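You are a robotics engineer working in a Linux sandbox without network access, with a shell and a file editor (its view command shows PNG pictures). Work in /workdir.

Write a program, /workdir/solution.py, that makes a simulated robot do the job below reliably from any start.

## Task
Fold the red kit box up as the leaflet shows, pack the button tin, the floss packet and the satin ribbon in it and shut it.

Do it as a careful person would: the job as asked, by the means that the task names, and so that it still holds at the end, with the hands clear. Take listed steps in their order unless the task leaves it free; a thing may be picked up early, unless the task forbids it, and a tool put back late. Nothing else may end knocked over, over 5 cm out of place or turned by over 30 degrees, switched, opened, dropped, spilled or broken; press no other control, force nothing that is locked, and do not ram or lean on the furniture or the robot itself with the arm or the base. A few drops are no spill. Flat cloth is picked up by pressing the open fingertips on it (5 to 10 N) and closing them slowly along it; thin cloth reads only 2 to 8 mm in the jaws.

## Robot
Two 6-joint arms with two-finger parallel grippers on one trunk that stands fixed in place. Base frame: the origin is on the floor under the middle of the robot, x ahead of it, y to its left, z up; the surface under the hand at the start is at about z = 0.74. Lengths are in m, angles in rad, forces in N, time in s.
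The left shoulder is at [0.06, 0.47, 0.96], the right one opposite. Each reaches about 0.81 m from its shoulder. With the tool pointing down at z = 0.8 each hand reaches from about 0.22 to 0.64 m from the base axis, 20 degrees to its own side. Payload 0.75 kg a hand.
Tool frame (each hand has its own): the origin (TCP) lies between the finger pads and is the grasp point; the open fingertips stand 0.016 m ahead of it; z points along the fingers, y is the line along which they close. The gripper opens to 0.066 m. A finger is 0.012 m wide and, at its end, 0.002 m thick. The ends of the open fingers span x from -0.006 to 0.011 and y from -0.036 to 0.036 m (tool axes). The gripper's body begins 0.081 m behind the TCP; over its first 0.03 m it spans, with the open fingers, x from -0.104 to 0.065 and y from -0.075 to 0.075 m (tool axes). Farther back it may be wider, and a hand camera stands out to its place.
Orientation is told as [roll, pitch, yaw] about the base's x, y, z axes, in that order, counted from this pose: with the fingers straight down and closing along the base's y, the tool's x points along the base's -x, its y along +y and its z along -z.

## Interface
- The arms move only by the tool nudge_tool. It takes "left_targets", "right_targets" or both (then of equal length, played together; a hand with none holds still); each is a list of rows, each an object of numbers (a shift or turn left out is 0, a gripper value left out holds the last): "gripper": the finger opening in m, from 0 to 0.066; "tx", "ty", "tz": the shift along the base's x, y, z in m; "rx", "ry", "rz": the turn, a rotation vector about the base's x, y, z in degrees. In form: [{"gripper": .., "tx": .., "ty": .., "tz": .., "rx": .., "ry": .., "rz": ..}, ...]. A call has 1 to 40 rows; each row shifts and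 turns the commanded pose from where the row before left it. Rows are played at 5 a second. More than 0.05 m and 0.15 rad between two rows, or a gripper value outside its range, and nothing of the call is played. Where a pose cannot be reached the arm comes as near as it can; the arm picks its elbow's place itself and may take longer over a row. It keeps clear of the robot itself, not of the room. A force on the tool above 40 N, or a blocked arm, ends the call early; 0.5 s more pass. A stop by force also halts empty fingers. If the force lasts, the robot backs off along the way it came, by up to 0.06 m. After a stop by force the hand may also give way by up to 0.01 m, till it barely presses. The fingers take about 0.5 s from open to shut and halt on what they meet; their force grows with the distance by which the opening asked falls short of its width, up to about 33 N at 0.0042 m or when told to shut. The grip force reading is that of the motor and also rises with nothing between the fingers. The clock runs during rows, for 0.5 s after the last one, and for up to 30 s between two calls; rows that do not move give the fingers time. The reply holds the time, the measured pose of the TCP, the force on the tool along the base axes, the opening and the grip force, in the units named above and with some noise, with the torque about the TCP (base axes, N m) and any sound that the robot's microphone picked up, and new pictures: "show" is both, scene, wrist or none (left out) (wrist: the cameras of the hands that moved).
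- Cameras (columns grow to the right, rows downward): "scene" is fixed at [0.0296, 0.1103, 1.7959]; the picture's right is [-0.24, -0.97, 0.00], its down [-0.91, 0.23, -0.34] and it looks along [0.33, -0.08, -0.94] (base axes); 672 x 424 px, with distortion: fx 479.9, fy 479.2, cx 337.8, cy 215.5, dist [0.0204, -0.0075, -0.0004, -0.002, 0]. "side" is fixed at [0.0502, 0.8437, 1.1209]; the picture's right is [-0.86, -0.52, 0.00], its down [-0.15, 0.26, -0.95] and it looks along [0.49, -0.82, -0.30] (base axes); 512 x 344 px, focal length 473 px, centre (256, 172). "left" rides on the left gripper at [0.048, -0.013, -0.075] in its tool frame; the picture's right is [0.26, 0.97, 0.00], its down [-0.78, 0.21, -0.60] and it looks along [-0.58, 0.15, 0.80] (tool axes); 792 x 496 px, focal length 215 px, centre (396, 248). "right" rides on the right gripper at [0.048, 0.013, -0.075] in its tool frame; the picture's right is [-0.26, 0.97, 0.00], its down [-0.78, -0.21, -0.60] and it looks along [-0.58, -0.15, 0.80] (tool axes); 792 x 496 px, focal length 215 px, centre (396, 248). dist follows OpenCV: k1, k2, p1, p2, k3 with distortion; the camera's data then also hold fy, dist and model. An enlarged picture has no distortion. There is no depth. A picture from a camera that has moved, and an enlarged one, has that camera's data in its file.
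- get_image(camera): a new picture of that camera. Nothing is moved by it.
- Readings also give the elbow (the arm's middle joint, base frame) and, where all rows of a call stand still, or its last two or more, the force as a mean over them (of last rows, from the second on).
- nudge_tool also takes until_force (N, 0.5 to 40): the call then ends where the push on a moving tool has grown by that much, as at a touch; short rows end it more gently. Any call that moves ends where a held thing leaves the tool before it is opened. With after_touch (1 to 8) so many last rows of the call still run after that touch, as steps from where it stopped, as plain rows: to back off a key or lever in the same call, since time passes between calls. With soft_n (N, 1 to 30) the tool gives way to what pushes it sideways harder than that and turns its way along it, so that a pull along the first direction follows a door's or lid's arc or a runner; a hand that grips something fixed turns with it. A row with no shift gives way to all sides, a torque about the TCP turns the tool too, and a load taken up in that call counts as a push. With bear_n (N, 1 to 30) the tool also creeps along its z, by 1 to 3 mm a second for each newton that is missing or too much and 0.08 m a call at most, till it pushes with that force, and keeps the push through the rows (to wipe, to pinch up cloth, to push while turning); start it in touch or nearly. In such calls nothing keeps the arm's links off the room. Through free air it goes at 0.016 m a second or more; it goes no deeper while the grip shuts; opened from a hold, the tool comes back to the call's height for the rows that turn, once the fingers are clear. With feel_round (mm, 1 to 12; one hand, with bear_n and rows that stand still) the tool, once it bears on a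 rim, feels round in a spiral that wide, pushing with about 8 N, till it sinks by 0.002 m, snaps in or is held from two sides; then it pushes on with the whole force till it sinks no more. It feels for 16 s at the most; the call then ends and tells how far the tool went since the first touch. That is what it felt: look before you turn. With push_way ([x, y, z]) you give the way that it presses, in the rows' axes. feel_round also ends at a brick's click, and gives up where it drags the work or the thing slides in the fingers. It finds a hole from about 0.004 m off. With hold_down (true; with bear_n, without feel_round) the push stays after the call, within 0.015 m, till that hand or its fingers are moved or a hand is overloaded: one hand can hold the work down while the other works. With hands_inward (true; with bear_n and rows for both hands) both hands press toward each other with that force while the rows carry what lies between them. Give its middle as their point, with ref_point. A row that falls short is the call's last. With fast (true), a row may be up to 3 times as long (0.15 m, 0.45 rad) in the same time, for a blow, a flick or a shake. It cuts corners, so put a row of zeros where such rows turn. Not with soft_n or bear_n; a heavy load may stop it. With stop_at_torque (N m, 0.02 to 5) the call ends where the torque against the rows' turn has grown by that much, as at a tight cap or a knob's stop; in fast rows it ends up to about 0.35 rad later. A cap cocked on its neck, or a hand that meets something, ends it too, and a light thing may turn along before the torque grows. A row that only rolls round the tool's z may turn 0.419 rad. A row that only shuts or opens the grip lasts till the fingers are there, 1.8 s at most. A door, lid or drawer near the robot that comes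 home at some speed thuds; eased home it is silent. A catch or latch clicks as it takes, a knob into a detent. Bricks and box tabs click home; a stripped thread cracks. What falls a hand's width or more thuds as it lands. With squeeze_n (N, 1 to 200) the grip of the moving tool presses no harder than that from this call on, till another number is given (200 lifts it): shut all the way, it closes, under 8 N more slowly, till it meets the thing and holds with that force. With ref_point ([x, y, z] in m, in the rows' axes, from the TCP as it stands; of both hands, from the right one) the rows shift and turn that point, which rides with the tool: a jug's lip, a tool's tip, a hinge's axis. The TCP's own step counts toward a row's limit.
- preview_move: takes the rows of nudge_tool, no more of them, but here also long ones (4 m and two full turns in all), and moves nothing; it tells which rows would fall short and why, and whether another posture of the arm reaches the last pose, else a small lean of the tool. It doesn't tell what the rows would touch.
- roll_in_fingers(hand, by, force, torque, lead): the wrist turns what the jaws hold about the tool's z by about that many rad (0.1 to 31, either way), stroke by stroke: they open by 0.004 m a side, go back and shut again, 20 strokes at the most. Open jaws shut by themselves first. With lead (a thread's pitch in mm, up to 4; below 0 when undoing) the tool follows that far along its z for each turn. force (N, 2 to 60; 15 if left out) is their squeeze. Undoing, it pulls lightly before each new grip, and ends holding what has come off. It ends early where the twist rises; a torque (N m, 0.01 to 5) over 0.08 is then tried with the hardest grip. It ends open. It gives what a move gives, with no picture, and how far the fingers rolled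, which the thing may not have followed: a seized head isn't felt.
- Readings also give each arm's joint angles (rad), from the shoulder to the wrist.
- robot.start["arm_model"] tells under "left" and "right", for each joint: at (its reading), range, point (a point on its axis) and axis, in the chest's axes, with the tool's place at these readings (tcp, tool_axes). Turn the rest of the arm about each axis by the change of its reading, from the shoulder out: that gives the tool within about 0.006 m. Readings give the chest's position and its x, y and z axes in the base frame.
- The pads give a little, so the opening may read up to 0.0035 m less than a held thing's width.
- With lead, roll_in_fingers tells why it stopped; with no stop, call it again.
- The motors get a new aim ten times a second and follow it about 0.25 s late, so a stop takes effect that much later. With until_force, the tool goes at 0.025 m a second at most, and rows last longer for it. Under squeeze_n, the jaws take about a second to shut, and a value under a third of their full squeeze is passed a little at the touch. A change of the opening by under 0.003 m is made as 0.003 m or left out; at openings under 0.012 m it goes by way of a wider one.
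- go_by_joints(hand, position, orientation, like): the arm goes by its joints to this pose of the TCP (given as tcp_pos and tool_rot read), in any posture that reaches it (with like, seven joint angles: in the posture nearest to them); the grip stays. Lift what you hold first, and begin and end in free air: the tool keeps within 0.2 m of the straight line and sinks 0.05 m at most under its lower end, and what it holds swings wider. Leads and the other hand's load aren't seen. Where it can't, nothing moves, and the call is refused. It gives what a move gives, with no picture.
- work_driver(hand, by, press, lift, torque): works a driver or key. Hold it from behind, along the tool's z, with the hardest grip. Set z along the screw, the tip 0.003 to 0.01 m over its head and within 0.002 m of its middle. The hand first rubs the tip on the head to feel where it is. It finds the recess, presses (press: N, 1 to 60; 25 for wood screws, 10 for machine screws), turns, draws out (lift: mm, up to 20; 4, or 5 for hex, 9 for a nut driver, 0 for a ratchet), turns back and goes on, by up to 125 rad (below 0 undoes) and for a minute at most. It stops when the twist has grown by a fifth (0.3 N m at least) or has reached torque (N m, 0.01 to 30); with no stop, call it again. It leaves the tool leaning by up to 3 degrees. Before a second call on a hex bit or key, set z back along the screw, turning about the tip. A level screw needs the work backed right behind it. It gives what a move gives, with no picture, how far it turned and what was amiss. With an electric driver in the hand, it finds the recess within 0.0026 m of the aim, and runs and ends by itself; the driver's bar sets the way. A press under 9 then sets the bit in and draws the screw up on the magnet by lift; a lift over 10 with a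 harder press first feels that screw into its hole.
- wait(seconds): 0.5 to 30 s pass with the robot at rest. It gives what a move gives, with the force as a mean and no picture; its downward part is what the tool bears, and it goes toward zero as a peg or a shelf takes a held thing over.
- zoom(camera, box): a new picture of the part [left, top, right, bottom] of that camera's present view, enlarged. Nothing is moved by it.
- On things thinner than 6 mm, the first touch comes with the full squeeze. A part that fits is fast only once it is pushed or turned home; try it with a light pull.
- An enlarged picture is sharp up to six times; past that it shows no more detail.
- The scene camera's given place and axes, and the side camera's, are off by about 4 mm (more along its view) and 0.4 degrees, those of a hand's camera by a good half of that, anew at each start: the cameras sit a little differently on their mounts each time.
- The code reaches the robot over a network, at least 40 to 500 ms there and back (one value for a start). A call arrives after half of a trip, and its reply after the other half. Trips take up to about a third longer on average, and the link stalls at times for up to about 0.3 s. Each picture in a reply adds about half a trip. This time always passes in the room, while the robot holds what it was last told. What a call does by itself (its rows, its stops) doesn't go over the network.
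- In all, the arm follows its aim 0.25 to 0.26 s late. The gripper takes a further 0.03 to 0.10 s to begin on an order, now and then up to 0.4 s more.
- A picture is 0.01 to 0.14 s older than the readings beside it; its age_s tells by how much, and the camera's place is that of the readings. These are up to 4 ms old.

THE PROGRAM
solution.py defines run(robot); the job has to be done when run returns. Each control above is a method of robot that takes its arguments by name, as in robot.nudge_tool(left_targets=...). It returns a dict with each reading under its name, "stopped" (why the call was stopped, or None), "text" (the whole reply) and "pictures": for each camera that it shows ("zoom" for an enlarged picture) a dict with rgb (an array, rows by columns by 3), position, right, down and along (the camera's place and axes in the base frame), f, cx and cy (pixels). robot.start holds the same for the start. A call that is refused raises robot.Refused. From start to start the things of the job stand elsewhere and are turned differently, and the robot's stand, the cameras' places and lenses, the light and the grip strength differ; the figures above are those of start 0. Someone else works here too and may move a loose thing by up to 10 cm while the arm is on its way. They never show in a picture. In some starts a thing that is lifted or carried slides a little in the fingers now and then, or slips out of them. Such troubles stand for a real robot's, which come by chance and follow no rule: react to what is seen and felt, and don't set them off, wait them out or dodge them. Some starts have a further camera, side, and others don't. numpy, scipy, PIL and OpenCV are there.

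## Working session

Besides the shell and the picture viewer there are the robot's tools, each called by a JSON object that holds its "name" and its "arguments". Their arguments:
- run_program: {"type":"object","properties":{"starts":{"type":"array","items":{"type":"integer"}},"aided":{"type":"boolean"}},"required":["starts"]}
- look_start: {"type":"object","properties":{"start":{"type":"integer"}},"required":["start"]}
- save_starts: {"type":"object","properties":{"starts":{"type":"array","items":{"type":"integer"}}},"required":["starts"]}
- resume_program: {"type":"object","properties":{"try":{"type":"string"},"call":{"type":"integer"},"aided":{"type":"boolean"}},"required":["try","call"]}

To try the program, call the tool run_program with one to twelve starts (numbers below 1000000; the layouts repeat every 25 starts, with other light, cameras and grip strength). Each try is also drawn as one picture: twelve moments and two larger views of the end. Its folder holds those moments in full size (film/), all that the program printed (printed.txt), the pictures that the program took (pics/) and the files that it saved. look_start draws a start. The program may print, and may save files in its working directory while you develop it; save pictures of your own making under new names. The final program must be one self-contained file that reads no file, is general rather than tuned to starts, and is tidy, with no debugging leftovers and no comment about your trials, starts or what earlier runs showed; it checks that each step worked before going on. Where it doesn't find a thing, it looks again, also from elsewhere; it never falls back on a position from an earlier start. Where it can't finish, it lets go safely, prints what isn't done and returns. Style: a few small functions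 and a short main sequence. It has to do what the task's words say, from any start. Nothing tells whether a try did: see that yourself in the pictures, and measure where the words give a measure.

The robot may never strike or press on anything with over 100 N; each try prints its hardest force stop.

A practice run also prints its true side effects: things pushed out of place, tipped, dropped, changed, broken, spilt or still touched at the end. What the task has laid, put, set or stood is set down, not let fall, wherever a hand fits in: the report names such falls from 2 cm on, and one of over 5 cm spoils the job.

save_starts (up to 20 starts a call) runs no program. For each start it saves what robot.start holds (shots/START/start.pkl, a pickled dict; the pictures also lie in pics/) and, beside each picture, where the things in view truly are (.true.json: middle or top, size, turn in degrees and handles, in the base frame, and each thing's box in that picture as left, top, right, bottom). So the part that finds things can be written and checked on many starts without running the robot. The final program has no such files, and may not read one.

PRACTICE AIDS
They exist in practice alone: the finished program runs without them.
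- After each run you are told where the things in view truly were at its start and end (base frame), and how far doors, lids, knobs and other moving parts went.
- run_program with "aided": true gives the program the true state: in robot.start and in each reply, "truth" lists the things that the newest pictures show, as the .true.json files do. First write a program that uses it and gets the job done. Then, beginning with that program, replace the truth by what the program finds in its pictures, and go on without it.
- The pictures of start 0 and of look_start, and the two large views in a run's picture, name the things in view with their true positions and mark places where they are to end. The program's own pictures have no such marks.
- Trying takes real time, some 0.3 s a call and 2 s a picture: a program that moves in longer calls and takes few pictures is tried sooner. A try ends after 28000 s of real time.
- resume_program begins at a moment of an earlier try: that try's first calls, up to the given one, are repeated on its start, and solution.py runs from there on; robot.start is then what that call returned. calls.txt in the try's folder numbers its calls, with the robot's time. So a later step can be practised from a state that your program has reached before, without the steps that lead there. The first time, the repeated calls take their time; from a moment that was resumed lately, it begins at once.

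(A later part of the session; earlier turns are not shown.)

View /workdir/runs/059_start21/film.png

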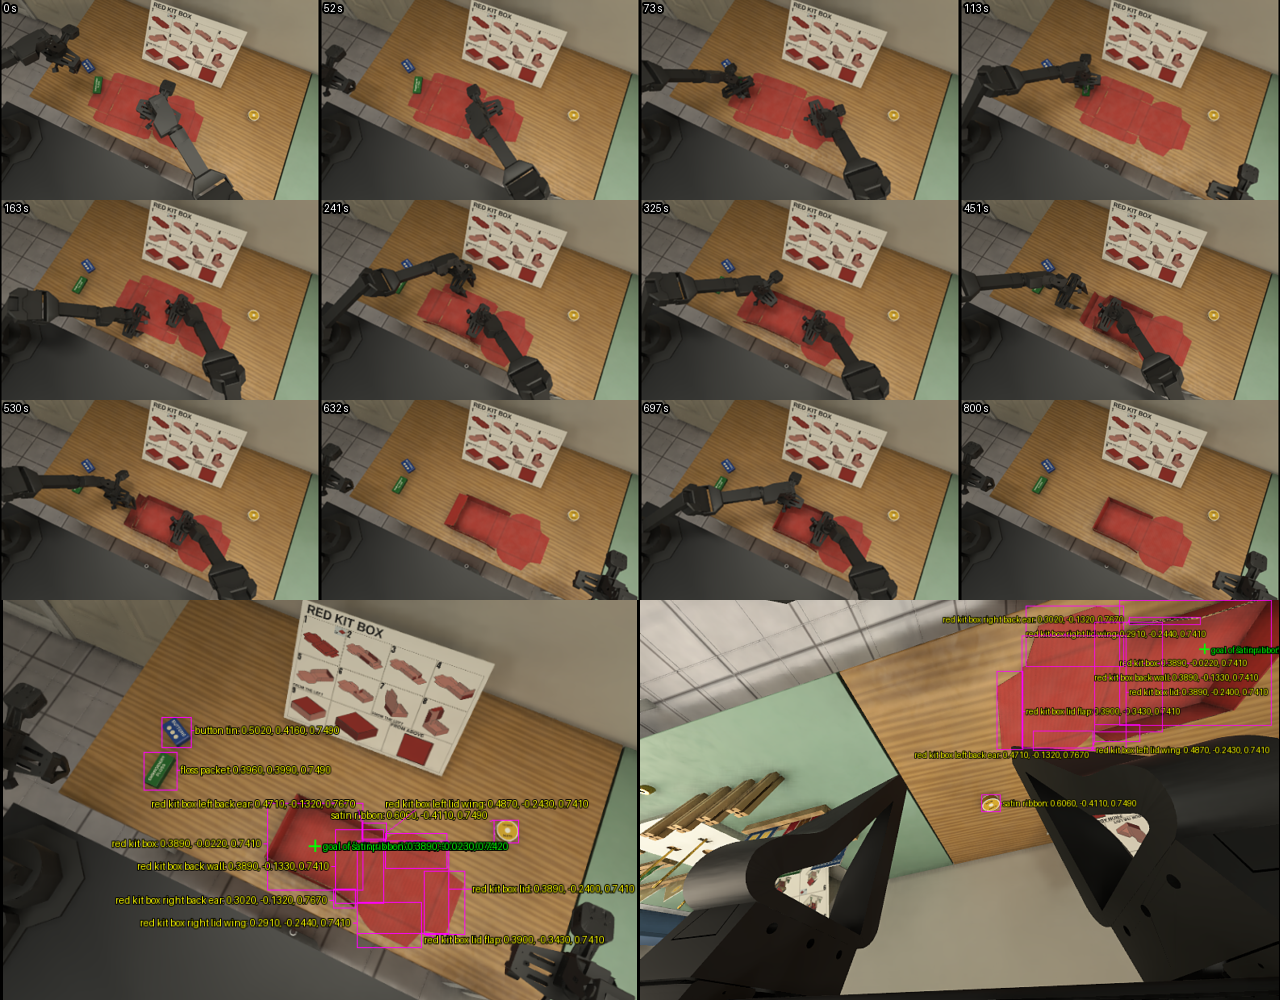

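```bash
cd /workdir; ls; wc -l src/*; cat src/f_fold.py
```

```text
dev
pics
runs
shots
solution.py
src
start0
   65 src/a_geom.py
  203 src/b_arm.py
   97 src/c_box.py
  326 src/d_vision.py
  167 src/e_job.py
  383 src/f_fold.py
  211 src/g_pack.py
   86 src/h_shut.py
   89 src/y_main.py
 1627 total


# ----------------------------------------------------------------- folding

def slide(job, target):
    """Slide the box to a place, with a fingertip of each hand on it."""
    angles, plans = job.box.angles, {}
    on_front = 0 if angles["front"] > 20 else 40 if angles["near side"] > 20 else 105
    spots = np.array([[0, on_front, CARD / 2], [0, -200, CARD / 2]])
    tracks = np.stack([carry(blend(job.box.frame, target, share), spots * (1 + share / 100))
                       for share in np.linspace(0, 1, 6)], axis=1)
    seconds = norm(tracks[:, -1] - tracks[:, 0], axis=1).max() / 60
    for arm, track in sorted(zip((job.front, job.rear), tracks), key=lambda hand: -norm(hand[0].load)):
        way = unit(track[-1] - track[0])
        track = track + np.outer(np.linspace(0, 8, 6), way)
        for lean in (0.35, 0.6, 0.85):
            R = tool_axes(Z + lean * (arm.side * Y - 0.3 * X), X + arm.side * Y)
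            start, *poses = (pose(place - fingertip(R, SHUT, toward=[-Z]), R) for place in track)
            if arm.reaches(start, raised(start, 90), poses[-1], raised(poses[-1], 70)):
                break
        let_up(arm)
        job.fly(arm, raised(start, 15), SHUT)
        plans[arm] = (arm.move(start, seconds=0.4) + arm.bear(-8 * Z) + arm.bear(4 * way - 8 * Z)
                      + arm.move(*poses, speed=200, seconds=seconds))
    play(plans)
    play({arm: arm.bear(0 * Z) + arm.move(raised(arm.goal, 70), speed=100) for arm in plans})
    job.box.frame = target
    stand_by(job, job.rear, 360)
    survey(job, job.front, doubt=10)


def press(job, arm, spot, R, load):
    """Set the shut fingers on a spot of the box and keep pushing."""
    T = pose(carry(job.box.frame, spot) - fingertip(R, SHUT, toward=[-Z]), R)
    let_up(arm)
    job.fly(arm, raised(T, 15), SHUT)
    arm.send(arm.move(T) + arm.bear(load))


def hold(job, arm, y, brace=np.zeros(3), lean=28):
    """Hold the box down on the table, braced against a push."""
    end = end_of(job, arm)
    press(job, arm, (0, y, CARD / 2), job.box.axes((0, lean) * end[:2], Y * end), brace - 25 * Z)


def spread_for(name):
    """The opening that keeps the idle finger off the card, and the gripper off its neighbours."""
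    return OPEN if PANELS[name][1][0] else 40


def at_edge(job, name, along, R, radius, angle=0, above=0):
    """The pose with a fingertip on the level of a panel's outer face, at this distance from its crease."""
    flat = Box(job.box.frame)
    outward = flat.way(PANELS[name][1])
    spot = flat.folded({name: angle}).spot(name, along, radius, above - CARD / 2)
    return pose(spot - fingertip(R, spread_for(name), outward, [-Z, -outward]), R)


def lift_edge(job, arm, name, at, length, force):
    """Push a fingertip against a flat panel's edge and swing it up."""
    flat, out = Box(job.box.frame), PANELS[name][1]
    outward = flat.way(out)
    job.fly(arm, at(length + 22, above=12), spread_for(name))
    arm.send(arm.move(at(length + 6)) + arm.bear(-6 * (Z + outward)) + arm.move(at(length - 2), speed=15)
             + arm.bear(-6 * Z - (force + 2) * outward) + 2 * [STILL])
    arm.send(arm.bear(-force * outward) + 2 * [STILL])
    rows = []
    for angle in (2, 6, 12, 18, 24, 30, 36, 42):
        arm.load = -force * flat.folded({name: angle / 2}).way(out, name)
        rows += arm.step(arm.solve(at(length - 2, angle)))
    arm.send(rows + [STILL] + arm.bear(0 * Z) + arm.move(at(length + 10, 40), at(length + 22, 12)))
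    job.box.angles[name] = 15


def set_ajar(job, arm, name, along, length, R):
    """Lift a panel by its edge till a finger fits under it; try harder, and at a slant, where the finger slips."""
    slanted = turn(np.cross(Z, job.box.way(PANELS[name][1])), 12)[:3, :3] @ R
    for force, axes in [(10, R), (15, R), (15, slanted)] * 3:
        if job.box.slope(name) > 6:
            return
        at = partial(at_edge, job, name, along, axes)
        outside = at(length + 24)
        if axes is R or arm.reaches(outside, at(length - 4, 42), arm.above(outside, job.headroom(arm) + 45)):
            lift_edge(job, arm, name, at, length, force)
            look(job, arm, name)
    if job.box.slope(name) <= 6:
        raise Trouble(f"the {name} doesn't come up")


def touching(box, name, along, out, R, opening, finger=None, depth=0):
    """The pose in which a fingertip touches a panel's outer face."""
    tip = fingertip(R, opening, finger, [box.way(Z, name)], depth)
    return pose(box.spot(name, along, out, -CARD / 2) - tip, R)


def crease(job, arm, name, least, push):
    """Fold a panel over and hold it there, till it springs back to no less than `least` degrees."""
    top, extra, seconds = (least + 7) / 0.57, 0, 8
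    survey(job, arm, name)
    for attempt in range(5):
        if job.box.angles[name] >= least:
            return
        if attempt and job.box.angles[name] > 45:
            extra, seconds = min(9, extra + least + 4 - job.box.angles[name]), seconds + 5
        way_back = push(min(172, top + extra))
        job.robot.wait(seconds=seconds)
        arm.go(*way_back)
        job.box.angles[name] = least + 4
        survey(job, arm, name)
    raise Trouble(f"the {name} doesn't stay folded")


def fold_flap(job, arm, name, least, along, length, R):
    """Get a finger under a flap that lies on the table, and fold it over."""
    outward = job.box.way(PANELS[name][1])

    def at(angle, out=length - 10):
        return touching(job.box.folded({name: angle}), name, along, out, R, spread_for(name), outward)

    def push(top):
        set_ajar(job, arm, name, along, length, R)
        first = max(job.box.angles[name] - 30, 3)
        job.fly(arm, at(first, length + 12), spread_for(name))
        arm.go(*map(at, np.linspace(first, top, 16)))
        return map(at, np.linspace(top, least - 25, 10))

    crease(job, arm, name, least, push)


def fold_side(job, end):
    out = ENDS[end] * X
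    hold(job, job.rear, -38, job.box.way(5 * out))
    fold_flap(job, job.front, end + " side", 83, 12, 52, job.box.axes((12 * out[0], 22), Y))


def fold_front_ear(job, end):
    """Take an ear between the slightly open fingers and turn it in."""
    arm, name, sign = job.front, end + " front ear", ENDS[end]

    def at(box, opening):
        R = tool_axes(Z, -sign * box.way(Y, name))
        return touching(box, name, sign * 101, 46, R, opening, -box.way(Z, name))

    def sweep(start, stop):
        return [at(job.box.folded({name: a, end + " side": 88}), 8) for a in np.linspace(start, stop, 14)]

    def push(top):
        job.fly(arm, pose(job.box.way(-10 * Z, name)) @ at(job.box, 26), 26)
        rows = arm.move(*sweep(job.box.angles[name], top))
        arm.send([dict(rows[0], gripper=0.008), *rows[1:]])
        return sweep(top, 70)

    crease(job, arm, name, 70, push)


def fold_front_ears(job):
    hold(job, job.rear, -110)
    for end in ENDS:
        fold_front_ear(job, end)


def crease_inner_wall(job):
    """Bend the inner wall back over the front wall while the other hand holds that down."""
    arm, R = job.front, job.box.axes((0, 38), X)

    def at(angle, out=32):
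        return touching(job.box.folded({"inner": angle}), "inner", 20, out, R, SHUT)

    def push(top):
        set_ajar(job, arm, "inner", 0, 50, job.box.axes((22, 17), X))
        first = max(job.box.angles["inner"] - 30, 3)
        job.fly(arm, at(first, 62), SHUT)
        arm.go(*map(at, np.linspace(first, min(top, 148), 16), np.linspace(42, 32, 16)))
        return map(at, np.linspace(min(top, 148), 50, 10))

    hold(job, job.rear, 95, job.box.way(5 * Y), lean=33)
    crease(job, arm, "inner", 72, push)


def on_front_wall(box, angle, out=42, along=0):
    return touching(box.folded({"front": angle}), "front", along, out, box.axes((0, 35), X), OPEN, box.way(Y))


def raise_front_wall(job, angle):
    first = np.clip(job.box.angles["front"] - 30, 3, 18)
    job.fly(job.front, on_front_wall(job.box, first, 80), OPEN)
    job.front.go(*(on_front_wall(job.box, a) for a in np.linspace(first, angle, 12)))


def stand_side(job, end):
    """Push a side upright, so that its ear is low enough for the inner wall to pass over it."""
    name, R = end + " side", job.box.axes((0, 20), Y)
    outside, inside = (touching(job.box.folded({name: a}), name, 10, 42, R, OPEN, job.box.way(PANELS[name][1]))
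                       for a in (62, 97))
    job.fly(job.front, outside, OPEN)
    job.front.send(job.front.move(inside) + 2 * [STILL] + job.front.move(outside))


def spanning(box, one, other):
    """Pose and opening that put the two fingertips on two spots."""
    R = tool_axes(Z - unit(other - one)[2] * unit(other - one), box.way(X))
    return pose((one + other) / 2 - fingertip(R, SHUT), R), min(OPEN, norm(other - one))


def follow(arm, stations, **options):
    """Go through poses and openings, one in each row."""
    rows = arm.move(stations[0][0], speed=100)
    rows = [dict(row, gripper=stations[0][1] / 1000) for row in rows]
    for T, opening in stations:
        rows += [dict(row, gripper=opening / 1000) for row in arm.step(arm.solve(T))]
    arm.send(rows, **options)


def straddling(box, roll):
    """One fingertip on the upright front wall and the other on the inner wall."""
    box = box.folded({"front": 85, "inner": roll, "rim": max(box.angles["rim"], roll - 125)})
    inner = box.spot("inner", 45, np.interp(roll, (110, 150), (42, 35)), -CARD / 2)
    return spanning(box, inner, box.spot("front", 45, min(42, inner[2] - TABLE), -CARD / 2))


def on_hem(box, y, lean):
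    R = box.axes((0, lean), X)
    return pose(carry(box.frame, (45, y, 13)) - fingertip(R, SHUT), R)


def roll_over(job):
    """Roll the inner wall over the ears and pinch it against the front wall. False if it jams."""
    arm = job.front
    raise_front_wall(job, 80)
    arm.go(on_front_wall(job.box, 85, along=45))
    first = min(job.box.angles["inner"] - 12, 76)
    follow(arm, [straddling(job.box, a) for a in np.linspace(first, 172, 24)], squeeze_n=15)
    for attempt in range(3):
        start, rocked, end = (on_hem(job.box, *place) for place in ((75, -4), (79, 12), (82, 0)))
        arm.send([{"gripper": 0.024}] + arm.move(start), squeeze_n=200)
        arm.send([{"gripper": 0.0}] + 2 * [STILL] + arm.move(rocked, seconds=1) + arm.move(end, seconds=1))
        if arm.opening < 10:
            return True
    return False


def seat_tabs(job):
    """Press on the rim with the other hand, and ease the pinch so that the tabs drop into their slots."""
    pincher, arm, R = job.front, job.rear, job.box.axes((-26, -4), Y)
    T = pose(carry(job.box.frame, (-55, 82, 56)) - fingertip(R, SHUT, toward=[-Z]), R)
    aside = pose(job.box.way((0, -220, 30))) @ T
    let_up(arm)
    arm.go(pose(job.box.way((0, -60, 50))) @ arm.goal, speed=100)
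    job.fly(arm, aside)
    arm.send(arm.move(raised(T, 20), speed=100) + arm.move(T))
    for force in (30, 18, 32):
        arm.send(arm.bear(-force * Z))
        pincher.grip(12)
        pincher.grip(SHUT)
    pincher.grip(30)
    let_up(arm)
    arm.go(aside, speed=100)


def crease_front_wall(job):
    def push(top):
        set_ajar(job, job.front, "front", 0, 58, job.box.axes((0, 15), X))
        raise_front_wall(job, 86)
        return (on_front_wall(job.box, a) for a in np.linspace(86, 25, 8))

    hold(job, job.rear, -60, job.box.way(5 * Y))
    crease(job, job.front, "front", 36, push)


def front_stands(job):
    """An unlocked front wall springs back."""
    locked = {end + part: 90 for end in ENDS for part in (" side", " front ear")}
    locked.update(front=90, rim=90, inner=180)
    job.box.angles.update(locked)
    survey(job, job.front, "front")
    stands = job.box.angles["front"] > 78
    job.box.angles.update(locked if stands else dict(front=50, rim=0, inner=90))
    return stands


def lock_front_wall(job):
    """Swing the front wall up, roll it over the ears and lock its two tabs, which click, in the base."""
    for attempt in range(5):
        hold(job, job.rear, -60, job.box.way(5 * Y))
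        for end in ENDS:
            stand_side(job, end)
        pinched = roll_over(job)
        if pinched:
            seat_tabs(job)
        job.front.grip(OPEN)
        if (sum(arm.clicks for arm in job.arms) >= 2 or pinched and attempt >= 2) and front_stands(job):
            return
        survey(job, job.front, "front", "inner")
    raise Trouble("the front wall doesn't lock")


def hold_by_rim(job):
    press(job, job.front, (0, 81, 53), job.box.axes((0, 30), Y), -12 * Z)


def fold_back_ear(job, end):
    """Sweep an ear round with one finger. It has to stay in past the back wall's crease, or it blocks that wall."""
    arm, name, R = job.rear, end + " back ear", job.box.axes((0, -8), -Y)

    def at(angle):
        return touching(job.box.folded({name: angle}), name, ENDS[end] * 111, 42, R, OPEN,
                        job.box.way(-ENDS[end] * X), depth=18)

    def push(top):
        first = job.box.angles[name] - 20 if job.box.angles[name] > 40 else min(job.box.angles[name], 0) - 16
        job.fly(arm, at(first), OPEN)
        arm.go(*map(at, np.linspace(first, top, 20)))
        return map(at, np.linspace(top, 70, 10))

    hold_by_rim(job)
    crease(job, arm, name, 88, push)


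def fold_wing(job, end):
    out = ENDS[end] * X
    press(job, job.front, (-35 * out[0], -195, CARD / 2), job.box.axes((0, 28), Y), job.box.way(5 * out) - 25 * Z)
    fold_flap(job, job.rear, end + " wing", 86, -255, 44.7, job.box.axes((12 * out[0], -18 - 6 * out[0]), -Y))


def fold_lid_flap(job):
    press(job, job.front, (0, -160, CARD / 2), job.box.axes((0, 26), Y), job.box.way(-5 * Y) - 25 * Z)
    fold_flap(job, job.rear, "flap", 58, 0, 44.8, job.box.axes((16, -5), X))


def lift_lid(job, top):
    """Take the lid by its flap and swing it up, pulled taut so that only the back wall's crease gives."""
    arm, flat = job.rear, job.box.folded({"back": 0, "lid": 0})

    def at(angle):
        box = flat.folded({"back": angle, "flap": min(flat.angles["flap"] + 4, 132 - angle)})
        R = tool_axes(box.way(-Y, "flap"), box.way(X))
        return pose(box.spot("flap", 0, 22) - fingertip(R, SHUT), R)

    def swing(start, stop):
        rows = []
        for angle in np.linspace(start, stop, 18):
            arm.load = flat.folded({"back": angle}).way(-4 * Y, "lid")
            rows += arm.step(arm.solve(at(angle)))
        return rows

    job.fly(arm, at(job.box.angles["back"]), 40)
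    arm.grip(SHUT, 15)
    arm.send(swing(job.box.angles["back"], top))
    job.robot.wait(seconds=2)
    arm.send(swing(top, 18) + arm.bear(0 * Z))
    arm.grip(40)
    arm.go(pose(-60 * arm.goal[:3, 2]) @ arm.goal)
    job.box.angles["back"] = 18


def under_lid(box, back):
    """The pose in which the shut fingers bear the lid from behind."""
    lean, out = np.interp(back, (13, 26), (56, 78)), np.interp(back, (20, 40, 90), (154, 130, 50))
    return touching(box.folded({"back": back, "lid": 0}), "lid", 0, out, box.axes((0, -lean), X), SHUT, depth=8)


def raise_back_wall(job):
    arm, first = job.rear, np.clip(0.72 * job.box.angles["back"], 12, 24)
    job.fly(arm, pose(job.box.way(-35 * Y)) @ under_lid(job.box, first), SHUT)
    arm.go(*(under_lid(job.box, a) for a in np.linspace(first, 90, 20)))


def fold_back_wall(job):
    """Lift the lid till a finger fits under it, and then crease the back wall upright."""
    hold(job, job.front, 15, lean=20)
    for attempt in range(5):
        survey(job, job.rear, "back")
        if job.box.angles["back"] > 27:
            return let_up(job.front)
        if job.box.angles["back"] < 15:
            lift_lid(job, 60)
            continue
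        raise_back_wall(job)
        job.robot.wait(seconds=8)
        job.rear.go(*(under_lid(job.box, a) for a in np.linspace(90, 22, 16)))
        job.rear.go(pose(job.box.way(-50 * Y)) @ job.rear.goal)
        job.box.angles["back"] = 34
    raise Trouble("the back wall doesn't come up")
```

```bash
cd /workdir; cat src/b_arm.py; cat src/y_main.py
```

```text
# -------------------------------------------------------------------- arms

UPPER_ARM, ELBOW_BEND, FOREARM, HAND = np.hypot(300, 60), np.arctan2(60, 300), 300.0, 200.0
JOINT_LOW = np.array([-3.0, -1.7, 0.3, -2.8, 0.25, -2.95])
JOINT_HIGH = np.array([3.0, 1.19, 3.0, 2.8, 2.1, 2.95])
JOINT_LAG = np.array([6, 11, 7.5, 3, 2.5, 5]) * 1e-3
JOINT_STIFFNESS = np.array([85, 240, 240, 60, 125, 40]) * 1e3
OPEN, SHUT = 66.0, 0.0
ROW_TIME, STILL = 0.2, {"tx": 0.0}


def about_y(a):
    return np.array([[np.cos(a), 0, np.sin(a)], [0, 1, 0], [-np.sin(a), 0, np.cos(a)]])


def about_z(a):
    return np.array([[np.cos(a), -np.sin(a), 0], [np.sin(a), np.cos(a), 0], [0, 0, 1]])


def tool_axes(back, bulge):
    """Tool axes with the wrist toward `back` and the gripper's bulky side toward `bulge`."""
    z = -unit(back)
    y = unit(np.cross(bulge, z))
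    return np.array([np.cross(y, z), y, z]).T


def fingertip(R, opening, finger=None, toward=(), depth=0):
    """Offset from the TCP to the fingertips' middle, or to the tip of the finger on the side `finger`.

    For each direction in `toward`, it is moved out to the surface of the fingers' last `depth` mm.
    """
    sides = (1, -1) if finger is None else (np.sign(R[:, 1] @ finger),)
    corners = np.array([R @ [x, side * (opening / 2 + y), 16 - d] for d in (0, depth) for side in sides
                        for x in (-3.5 - 0.4 * d, 7.5 + 0.25 * d) for y in (-0.35 + 0.1 * d, 1.15 + 0.45 * d)])
    middle = corners[:len(corners) // 2].mean(axis=0)
    return middle + sum((way * max((corners - middle) @ way) for way in toward), np.zeros(3))


class Arm:
    """One arm: its kinematics, its calibration and the moves that it makes."""

    def __init__(self, robot, name):
        self.robot, self.name = robot, name
        self.side = 1 if name == "left" else -1
        self.shoulder = np.array([60.0, 470.0 * self.side, 960.0])
        self.zero, self.mount = np.zeros(6), np.eye(4)
        self.drag, self.load = np.array([0, 1.0, 0, 0, 0, 0]), np.zeros(3)
        self.taken_at, self.clicks = None, 0
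        self.take_readings(robot.start)
        self.planned = self.joints
        self.aim = self.forward(self.command(self.planned))
        self.sent = self.planned, self.aim, self.drag, self.load

    def take_readings(self, reply):
        a, s = reply[self.name + "_joint angles"], self.side
        self.joints = np.array([-s * a[0], a[1], a[3], -s * a[4], a[5], -s * a[6]])
        self.opening = 1000 * reply[self.name + "_gripper_width"]

    def forward(self, q):
        forearm = about_z(q[0]) @ about_y(q[1] + q[2])
        R = forearm @ about_z(q[3]) @ about_y(q[4]) @ about_z(q[5])
        elbow = self.shoulder + about_z(q[0]) @ about_y(q[1] + ELBOW_BEND)[:, 2] * UPPER_ARM
        return pose(elbow + forearm[:, 2] * FOREARM + R[:, 2] * HAND, R)

    def inverse(self, T):
        """The joint readings that put the tool at T, or None if it is out of reach."""
        w = T[:3, 3] - T[:3, 2] * HAND - self.shoulder
        d = norm(w)
        if not 100 < d < UPPER_ARM + FOREARM:
            return None
        lift = np.arccos((UPPER_ARM ** 2 + d ** 2 - FOREARM ** 2) / (2 * UPPER_ARM * d))
        elbow = np.arccos((UPPER_ARM ** 2 + FOREARM ** 2 - d ** 2) / (2 * UPPER_ARM * FOREARM))
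        q = [np.arctan2(w[1], w[0]), np.arccos(w[2] / d) - lift - ELBOW_BEND, np.pi - elbow + ELBOW_BEND]
        M = (about_z(q[0]) @ about_y(q[1] + q[2])).T @ T[:3, :3]
        q += [np.arctan2(M[1, 2], M[0, 2]), np.arccos(np.clip(M[2, 2], -1, 1)), np.arctan2(M[2, 1], -M[2, 0])]
        q = np.array(q) - self.zero
        return q if np.all((JOINT_LOW < q) & (q < JOINT_HIGH)) else None

    def reaches(self, *poses):
        return all(self.inverse(T) is not None for T in poses)

    def solve(self, T):
        q = self.inverse(T)
        if q is None:
            raise Trouble(f"the {self.name} hand can't reach {T[:3, 3].round()}")
        return q

    @property
    def goal(self):
        return self.forward(self.planned + self.zero)

    @property
    def tool(self):
        return self.forward(self.joints + self.zero)

    def command(self, q):
        """The joint command that, with sag, friction and the load, brings the joints to q."""
        T = self.forward(q)
        out = T[:2, 2] @ [np.cos(q[0]), np.sin(q[0])]
        upper, fore = np.sin(q[1] + ELBOW_BEND), np.sin(q[1] + q[2])
        sag = [0, 5.2 * upper + 24.5 * fore + 6.1 * out, 2.9 * fore + 1.3 * out, 0, 4.8 * out, 0]
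        levers = np.array([carry(self.forward(q + dq) - T, 16 * Z) for dq in 1e-4 * np.eye(6)]) / 1e-4
        return q - 1e-3 * np.array(sag) + JOINT_LAG * self.drag + levers @ self.load / JOINT_STIFFNESS

    def line(self, start, *poses):
        """Joint path along straight lines from `start` through the poses."""
        return [self.solve(T) for A, B in zip((start, *poses), poses) for T in way_between(A, B)]

    def toward(self, T):
        """Joint path along as much of the straight line to T as is in reach."""
        return [self.planned, *map(self.solve, filter(self.reaches, way_between(self.goal, T)))]

    def rows(self, path, speeds, seconds=0.0):
        """Rows that follow a joint path with a gentle start and end."""
        path = np.array([self.planned, *path])
        tools = [self.forward(q) for q in path]
        shift = norm(np.diff([T[:3, 3] for T in tools], axis=0), axis=1) / speeds
        swing = np.array([norm(rotation_between(A, B)) for A, B in zip(tools, tools[1:])]) / 30
        spin = abs(np.diff(path, axis=0)).max(axis=1) / 0.7
        clock = np.r_[0, np.cumsum(np.max([shift, swing, spin], axis=0) + 1e-9)]
        count = int(np.ceil(max(clock[-1], seconds) / ROW_TIME)) + 2
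        k = np.arange(count)
        pace = np.cumsum(np.minimum(1, np.minimum((k + 1) / 2, (count - k) / 4)))
        times = pace / pace[-1] * clock[-1]
        return sum((self.step(np.array([np.interp(t, clock, joint) for joint in path.T])) for t in times), [])

    def step(self, q):
        """The rows that aim the joints at q."""
        self.drag = np.clip(self.drag + (q - self.planned) / 0.005, -1, 1)
        T = self.forward(self.command(q))
        step = np.r_[(T[:3, 3] - self.aim[:3, 3]) / 1000, rotation_between(self.aim, T)]
        parts = 1 + int(max(norm(step[:3]) / 0.049, norm(step[3:]) / 8.5))
        self.planned, self.aim = q, T
        return [dict(zip(("tx", "ty", "tz", "rx", "ry", "rz"), (step / parts).tolist()))] * parts

    def bear(self, load):
        """The rows that make the fingertips push with this force from now on."""
        rows = []
        for self.load in np.linspace(self.load, load, 4)[1:]:
            rows += self.step(self.planned)
        return rows

    def move(self, *poses, speed=50, seconds=0.0):
        """The rows for straight lines through the poses."""
        return self.rows(self.line(self.goal, *poses), speed, seconds)

    def send(self, rows, **options):
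        play({self: rows}, **options)

    def go(self, *poses, speed=50):
        self.send(self.move(*poses, speed=speed))

    def above(self, T, height):
        """T raised to a height over the table, and drawn toward the shoulder if the reach asks for it."""
        rise, home = max(0, TABLE + height - T[2, 3]), unit((self.shoulder - T[:3, 3]) * [1, 1, 0])
        options = [pose(rise * (Z + share * home)) @ T for share in (0, 0.15, 0.3, 0.6, 1)]
        return next(filter(self.reaches, options), options[0])

    def fly(self, T, opening=None, height=90):
        """Up, over through free air, and down to T."""
        above = self.above(T, height)
        up = self.toward(self.above(self.goal, height))
        over = list(np.linspace(up[-1], self.solve(above), 30)[1:])
        down = self.line(above, T)
        rows = self.rows(up + over + down, np.repeat([120, 200, 120], [len(up), len(over), len(down)]))
        if opening is not None:
            clear = min(len(rows) - 1, 2 + len(up) // 4)
            rows[clear] = dict(rows[clear], gripper=opening / 1000)
        self.send(rows)
        self.take_up_slack(0.3)

    def forget_unsent(self):
        """Go back to the last command that the robot got, after a move couldn't be planned to its end."""
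        self.planned, self.aim, self.drag, self.load = self.sent

    def take_up_slack(self, share):
        """In free air: put this share of the joints' error down to a drift of the command."""
        self.aim = self.forward(self.command(self.planned) + share * (self.joints - self.planned))

    def grip(self, opening, squeeze=200):
        """Set the fingers, and return the opening that they came to."""
        self.send([{"gripper": opening / 1000}, STILL], squeeze_n=squeeze)
        return self.opening


def play(plans, **options):
    """Play each arm's rows, all at the same time."""
    count = max(map(len, plans.values()))
    for k in range(0, count, 40):
        targets = {arm.name + "_targets": (rows + [STILL] * count)[k:min(count, k + 40)] for arm, rows in plans.items()}
        first = next(iter(plans))
        reply = first.robot.nudge_tool(**targets, **options)
        first.clicks += str(reply.get("heard")).count("click")
        stop = reply["stopped"] or next((text for key, text in reply.items() if "out of reach" in key), None)
        for arm in plans:
            arm.take_readings(reply)
            if stop:
                arm.planned, arm.drag, arm.load = arm.joints, np.zeros(6), np.zeros(3)
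                arm.aim = arm.forward(arm.joints)
            arm.sent = arm.planned, arm.aim, arm.drag, arm.load
        if stop:
            raise Trouble(stop)


# ----------------------------------------------------------- the whole job

# Each step, with the place of the base (x, and y toward the front wall) at which the hands can do it.
STEPS = [
    ("find the blank", None, calibrate),
    ("fold the near side", (447, 0), partial(fold_side, end="near")),
    ("fold the far side", (375, 62), partial(fold_side, end="far")),
    ("turn the front ears in", (375, 62), fold_front_ears),
    ("crease the inner wall", (391, -25), crease_inner_wall),
    ("crease the front wall", (391, -25), crease_front_wall),
    ("lock the front wall", (391, -25), lock_front_wall),
    ("turn the far back ear in", (391, -25), partial(fold_back_ear, end="far")),
    ("turn the near back ear in", (420, 0), partial(fold_back_ear, end="near")),
    ("fold the far wing", (390, 130), partial(fold_wing, end="far")),
    ("fold the near wing", (430, 170), partial(fold_wing, end="near")),
    ("fold the lid's flap", (430, 170), fold_lid_flap),
    ("fold the back wall", (392, 0), fold_back_wall),
    *(("pack the " + name, None, partial(pack, name=name)) for name in ITEMS),
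    ("shut the box", None, shut),
]


def bring(job, place, tolerance):
    """See to it that the items are out of the way and the box lies at this place."""
    target, ends = lying_at(place[0], place[1] * job.side, 0, job.side), [(0, 80, 0), (0, -220, 0)]
    for attempt in range(4):
        clear_table(job)
        if norm(carry(target, ends) - carry(job.box.frame, ends), axis=1).max() < tolerance:
            return
        slide(job, target)
        tolerance = 14
    raise Trouble("the box doesn't slide")


def let_go(job):
    """Put back what a hand carries, and take both hands away."""
    for arm in job.arms:
        arm.forget_unsent()
    for arm in sorted(job.arms, key=lambda arm: norm(arm.load)):
        if arm.taken_at is not None and arm.opening > 20:
            job.fly(arm, arm.taken_at)
            release(arm)
        arm.taken_at = None
        let_up(arm)
        arm.grip(min(OPEN, arm.opening + 12))
        arm.send(arm.rows(arm.toward(arm.goal @ pose(-25 * Z)), 50))
        park(arm)
        arm.take_up_slack(1)


def start_afresh(job):
    let_go(job)
    if job.calibrated:
        try:
            survey(job, job.front, doubt=8)
        except Trouble:
            lids = [(34, 0), (84, 57), (90, 90)] if job.box.angles["back"] > 10 else [(0, 0)]
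            shapes = [job.box.folded({"back": back, "lid": lid}) for back, lid in lids]
            job.box = search(job, "the box", lambda view: find_box(view, shapes))
            survey(job, job.front, doubt=12)


def persist(job, place, step):
    """Do a step; where it goes wrong, let go, look afresh and try again. False if it never works."""
    for attempt in range(5):
        try:
            if attempt:
                start_afresh(job)
            if place:
                bring(job, place, tolerance=14 if attempt < 2 else 4)
            step(job)
            return True
        except (Trouble, job.robot.Refused) as trouble:
            print("Trouble:", trouble)
    return False


def run(robot):
    job = Job(robot)
    for number, (_, place, step) in enumerate(STEPS):
        if not persist(job, place, step):
            print("Not done:", ", ".join(title for title, _, _ in STEPS[number:]))
            break
    else:
        print("The box is folded, packed and shut.")
    with suppress(Trouble, robot.Refused):
        let_go(job)
```

```bash
cd /workdir; ls runs | tail -15; ls runs/*059* ; cat dev/mk.py; cat dev/all.py; cat /tmp/w/c1.py; cat /tmp/w/ed.py
```

```text
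058_start55
058_start56
058_start58
058_start60
058_start61
059_start12
059_start13
059_start14
059_start15
059_start16
059_start17
059_start18
059_start19
059_start20
059_start21
runs/059_start12:
calls.txt
film
film.png
pics
printed.txt
solution.py

runs/059_start13:
calls.txt
film
film.png
pics
printed.txt
solution.py

runs/059_start14:
calls.txt
film
film.png
pics
printed.txt
solution.py

runs/059_start15:
calls.txt
film
film.png
pics
printed.txt
solution.py

runs/059_start16:
calls.txt
film
film.png
pics
printed.txt
solution.py

runs/059_start17:
calls.txt
film
film.png
pics
printed.txt
solution.py

runs/059_start18:
calls.txt
film
film.png
pics
printed.txt
solution.py

runs/059_start19:
calls.txt
film
film.png
pics
printed.txt
solution.py

runs/059_start20:
calls.txt
film
film.png
pics
printed.txt
solution.py

runs/059_start21:
calls.txt
film
film.png
pics
printed.txt
solution.py
"""mk.py script.py [snapname try...]: build solution.py for a dev run"""
import sys,glob,pickle,base64
s=''.join(open(f).read() for f in sorted(glob.glob('/workdir/src/[a-y]_*.py')))+open('/workdir/dev/harness.py').read()
res=[]
for t in sys.argv[3:]:
    d=glob.glob(f'/workdir/runs/{t}*')[0]; snaps,_,calls=pickle.load(open(d+'/dev.pkl','rb')); n,blob=snaps[sys.argv[2]]
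    q=[r['left_joint angles']+r['right_joint angles'] for k,_,_,r in calls if k<=n and 'left_joint angles' in r][-1]
    res.append((q,n,base64.b64encode(blob).decode())); print('resume',d.split('/')[-1],'call',n)
s+=f'RESUME = {res!r}\nFROM = {(sys.argv+[None])[2]!r}\n'+open(sys.argv[1]).read()
compile(s,'solution.py','exec'); open('/workdir/solution.py','w').write(s)
def script(job): steps(job)
import pickle,sys,numpy as np
np.set_printoptions(precision=1,suppress=True,linewidth=200)
snaps,looks,calls=pickle.load(open(f'/workdir/runs/{sys.argv[1]}/dev.pkl','rb'))
a,b=map(int,sys.argv[2:4])
for n,name,kw,r in calls:
    if a<=n<=b:
        hs=[h for h in ('left','right') if h+'_targets' in kw] or ['left','right']
        if name=='get_image': print(n,name,kw); continue
        for h in hs:
            rows=kw.get(h+'_targets',[]); d=1000*np.array([[x.get(k,0) for k in ('tx','ty','tz')] for x in rows]).sum(0) if rows else ''
            print(n,name[:5],h[0],len(rows),'cmd',d,'pos',1000*np.array(r[h+'_tcp_pos']),'rot',np.degrees(r[h+'_tool_rot']),'F',np.array(r[h+'_wrist_force']),'w',round(1000*r[h+'_gripper_width'],1),r['stopped'] or '')
def sub(f, old, new, count=1):
    f='/workdir/src/'+f if not f.startswith('/') else f
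    s=open(f).read(); assert s.count(old)>=1,(f,old); open(f,'w').write(s.replace(old,new,count))
def between(f, start, stop, new):
    f='/workdir/src/'+f if not f.startswith('/') else f
    s=open(f).read(); a=s.index(start); z=s.index(stop,a) if stop else len(s); open(f,'w').write(s[:a]+new+s[z:])
A,B,C,D,E,F,G,H,M='a_geom.py b_arm.py c_box.py d_vision.py e_job.py f_fold.py g_pack.py h_shut.py y_main.py'.split()
```

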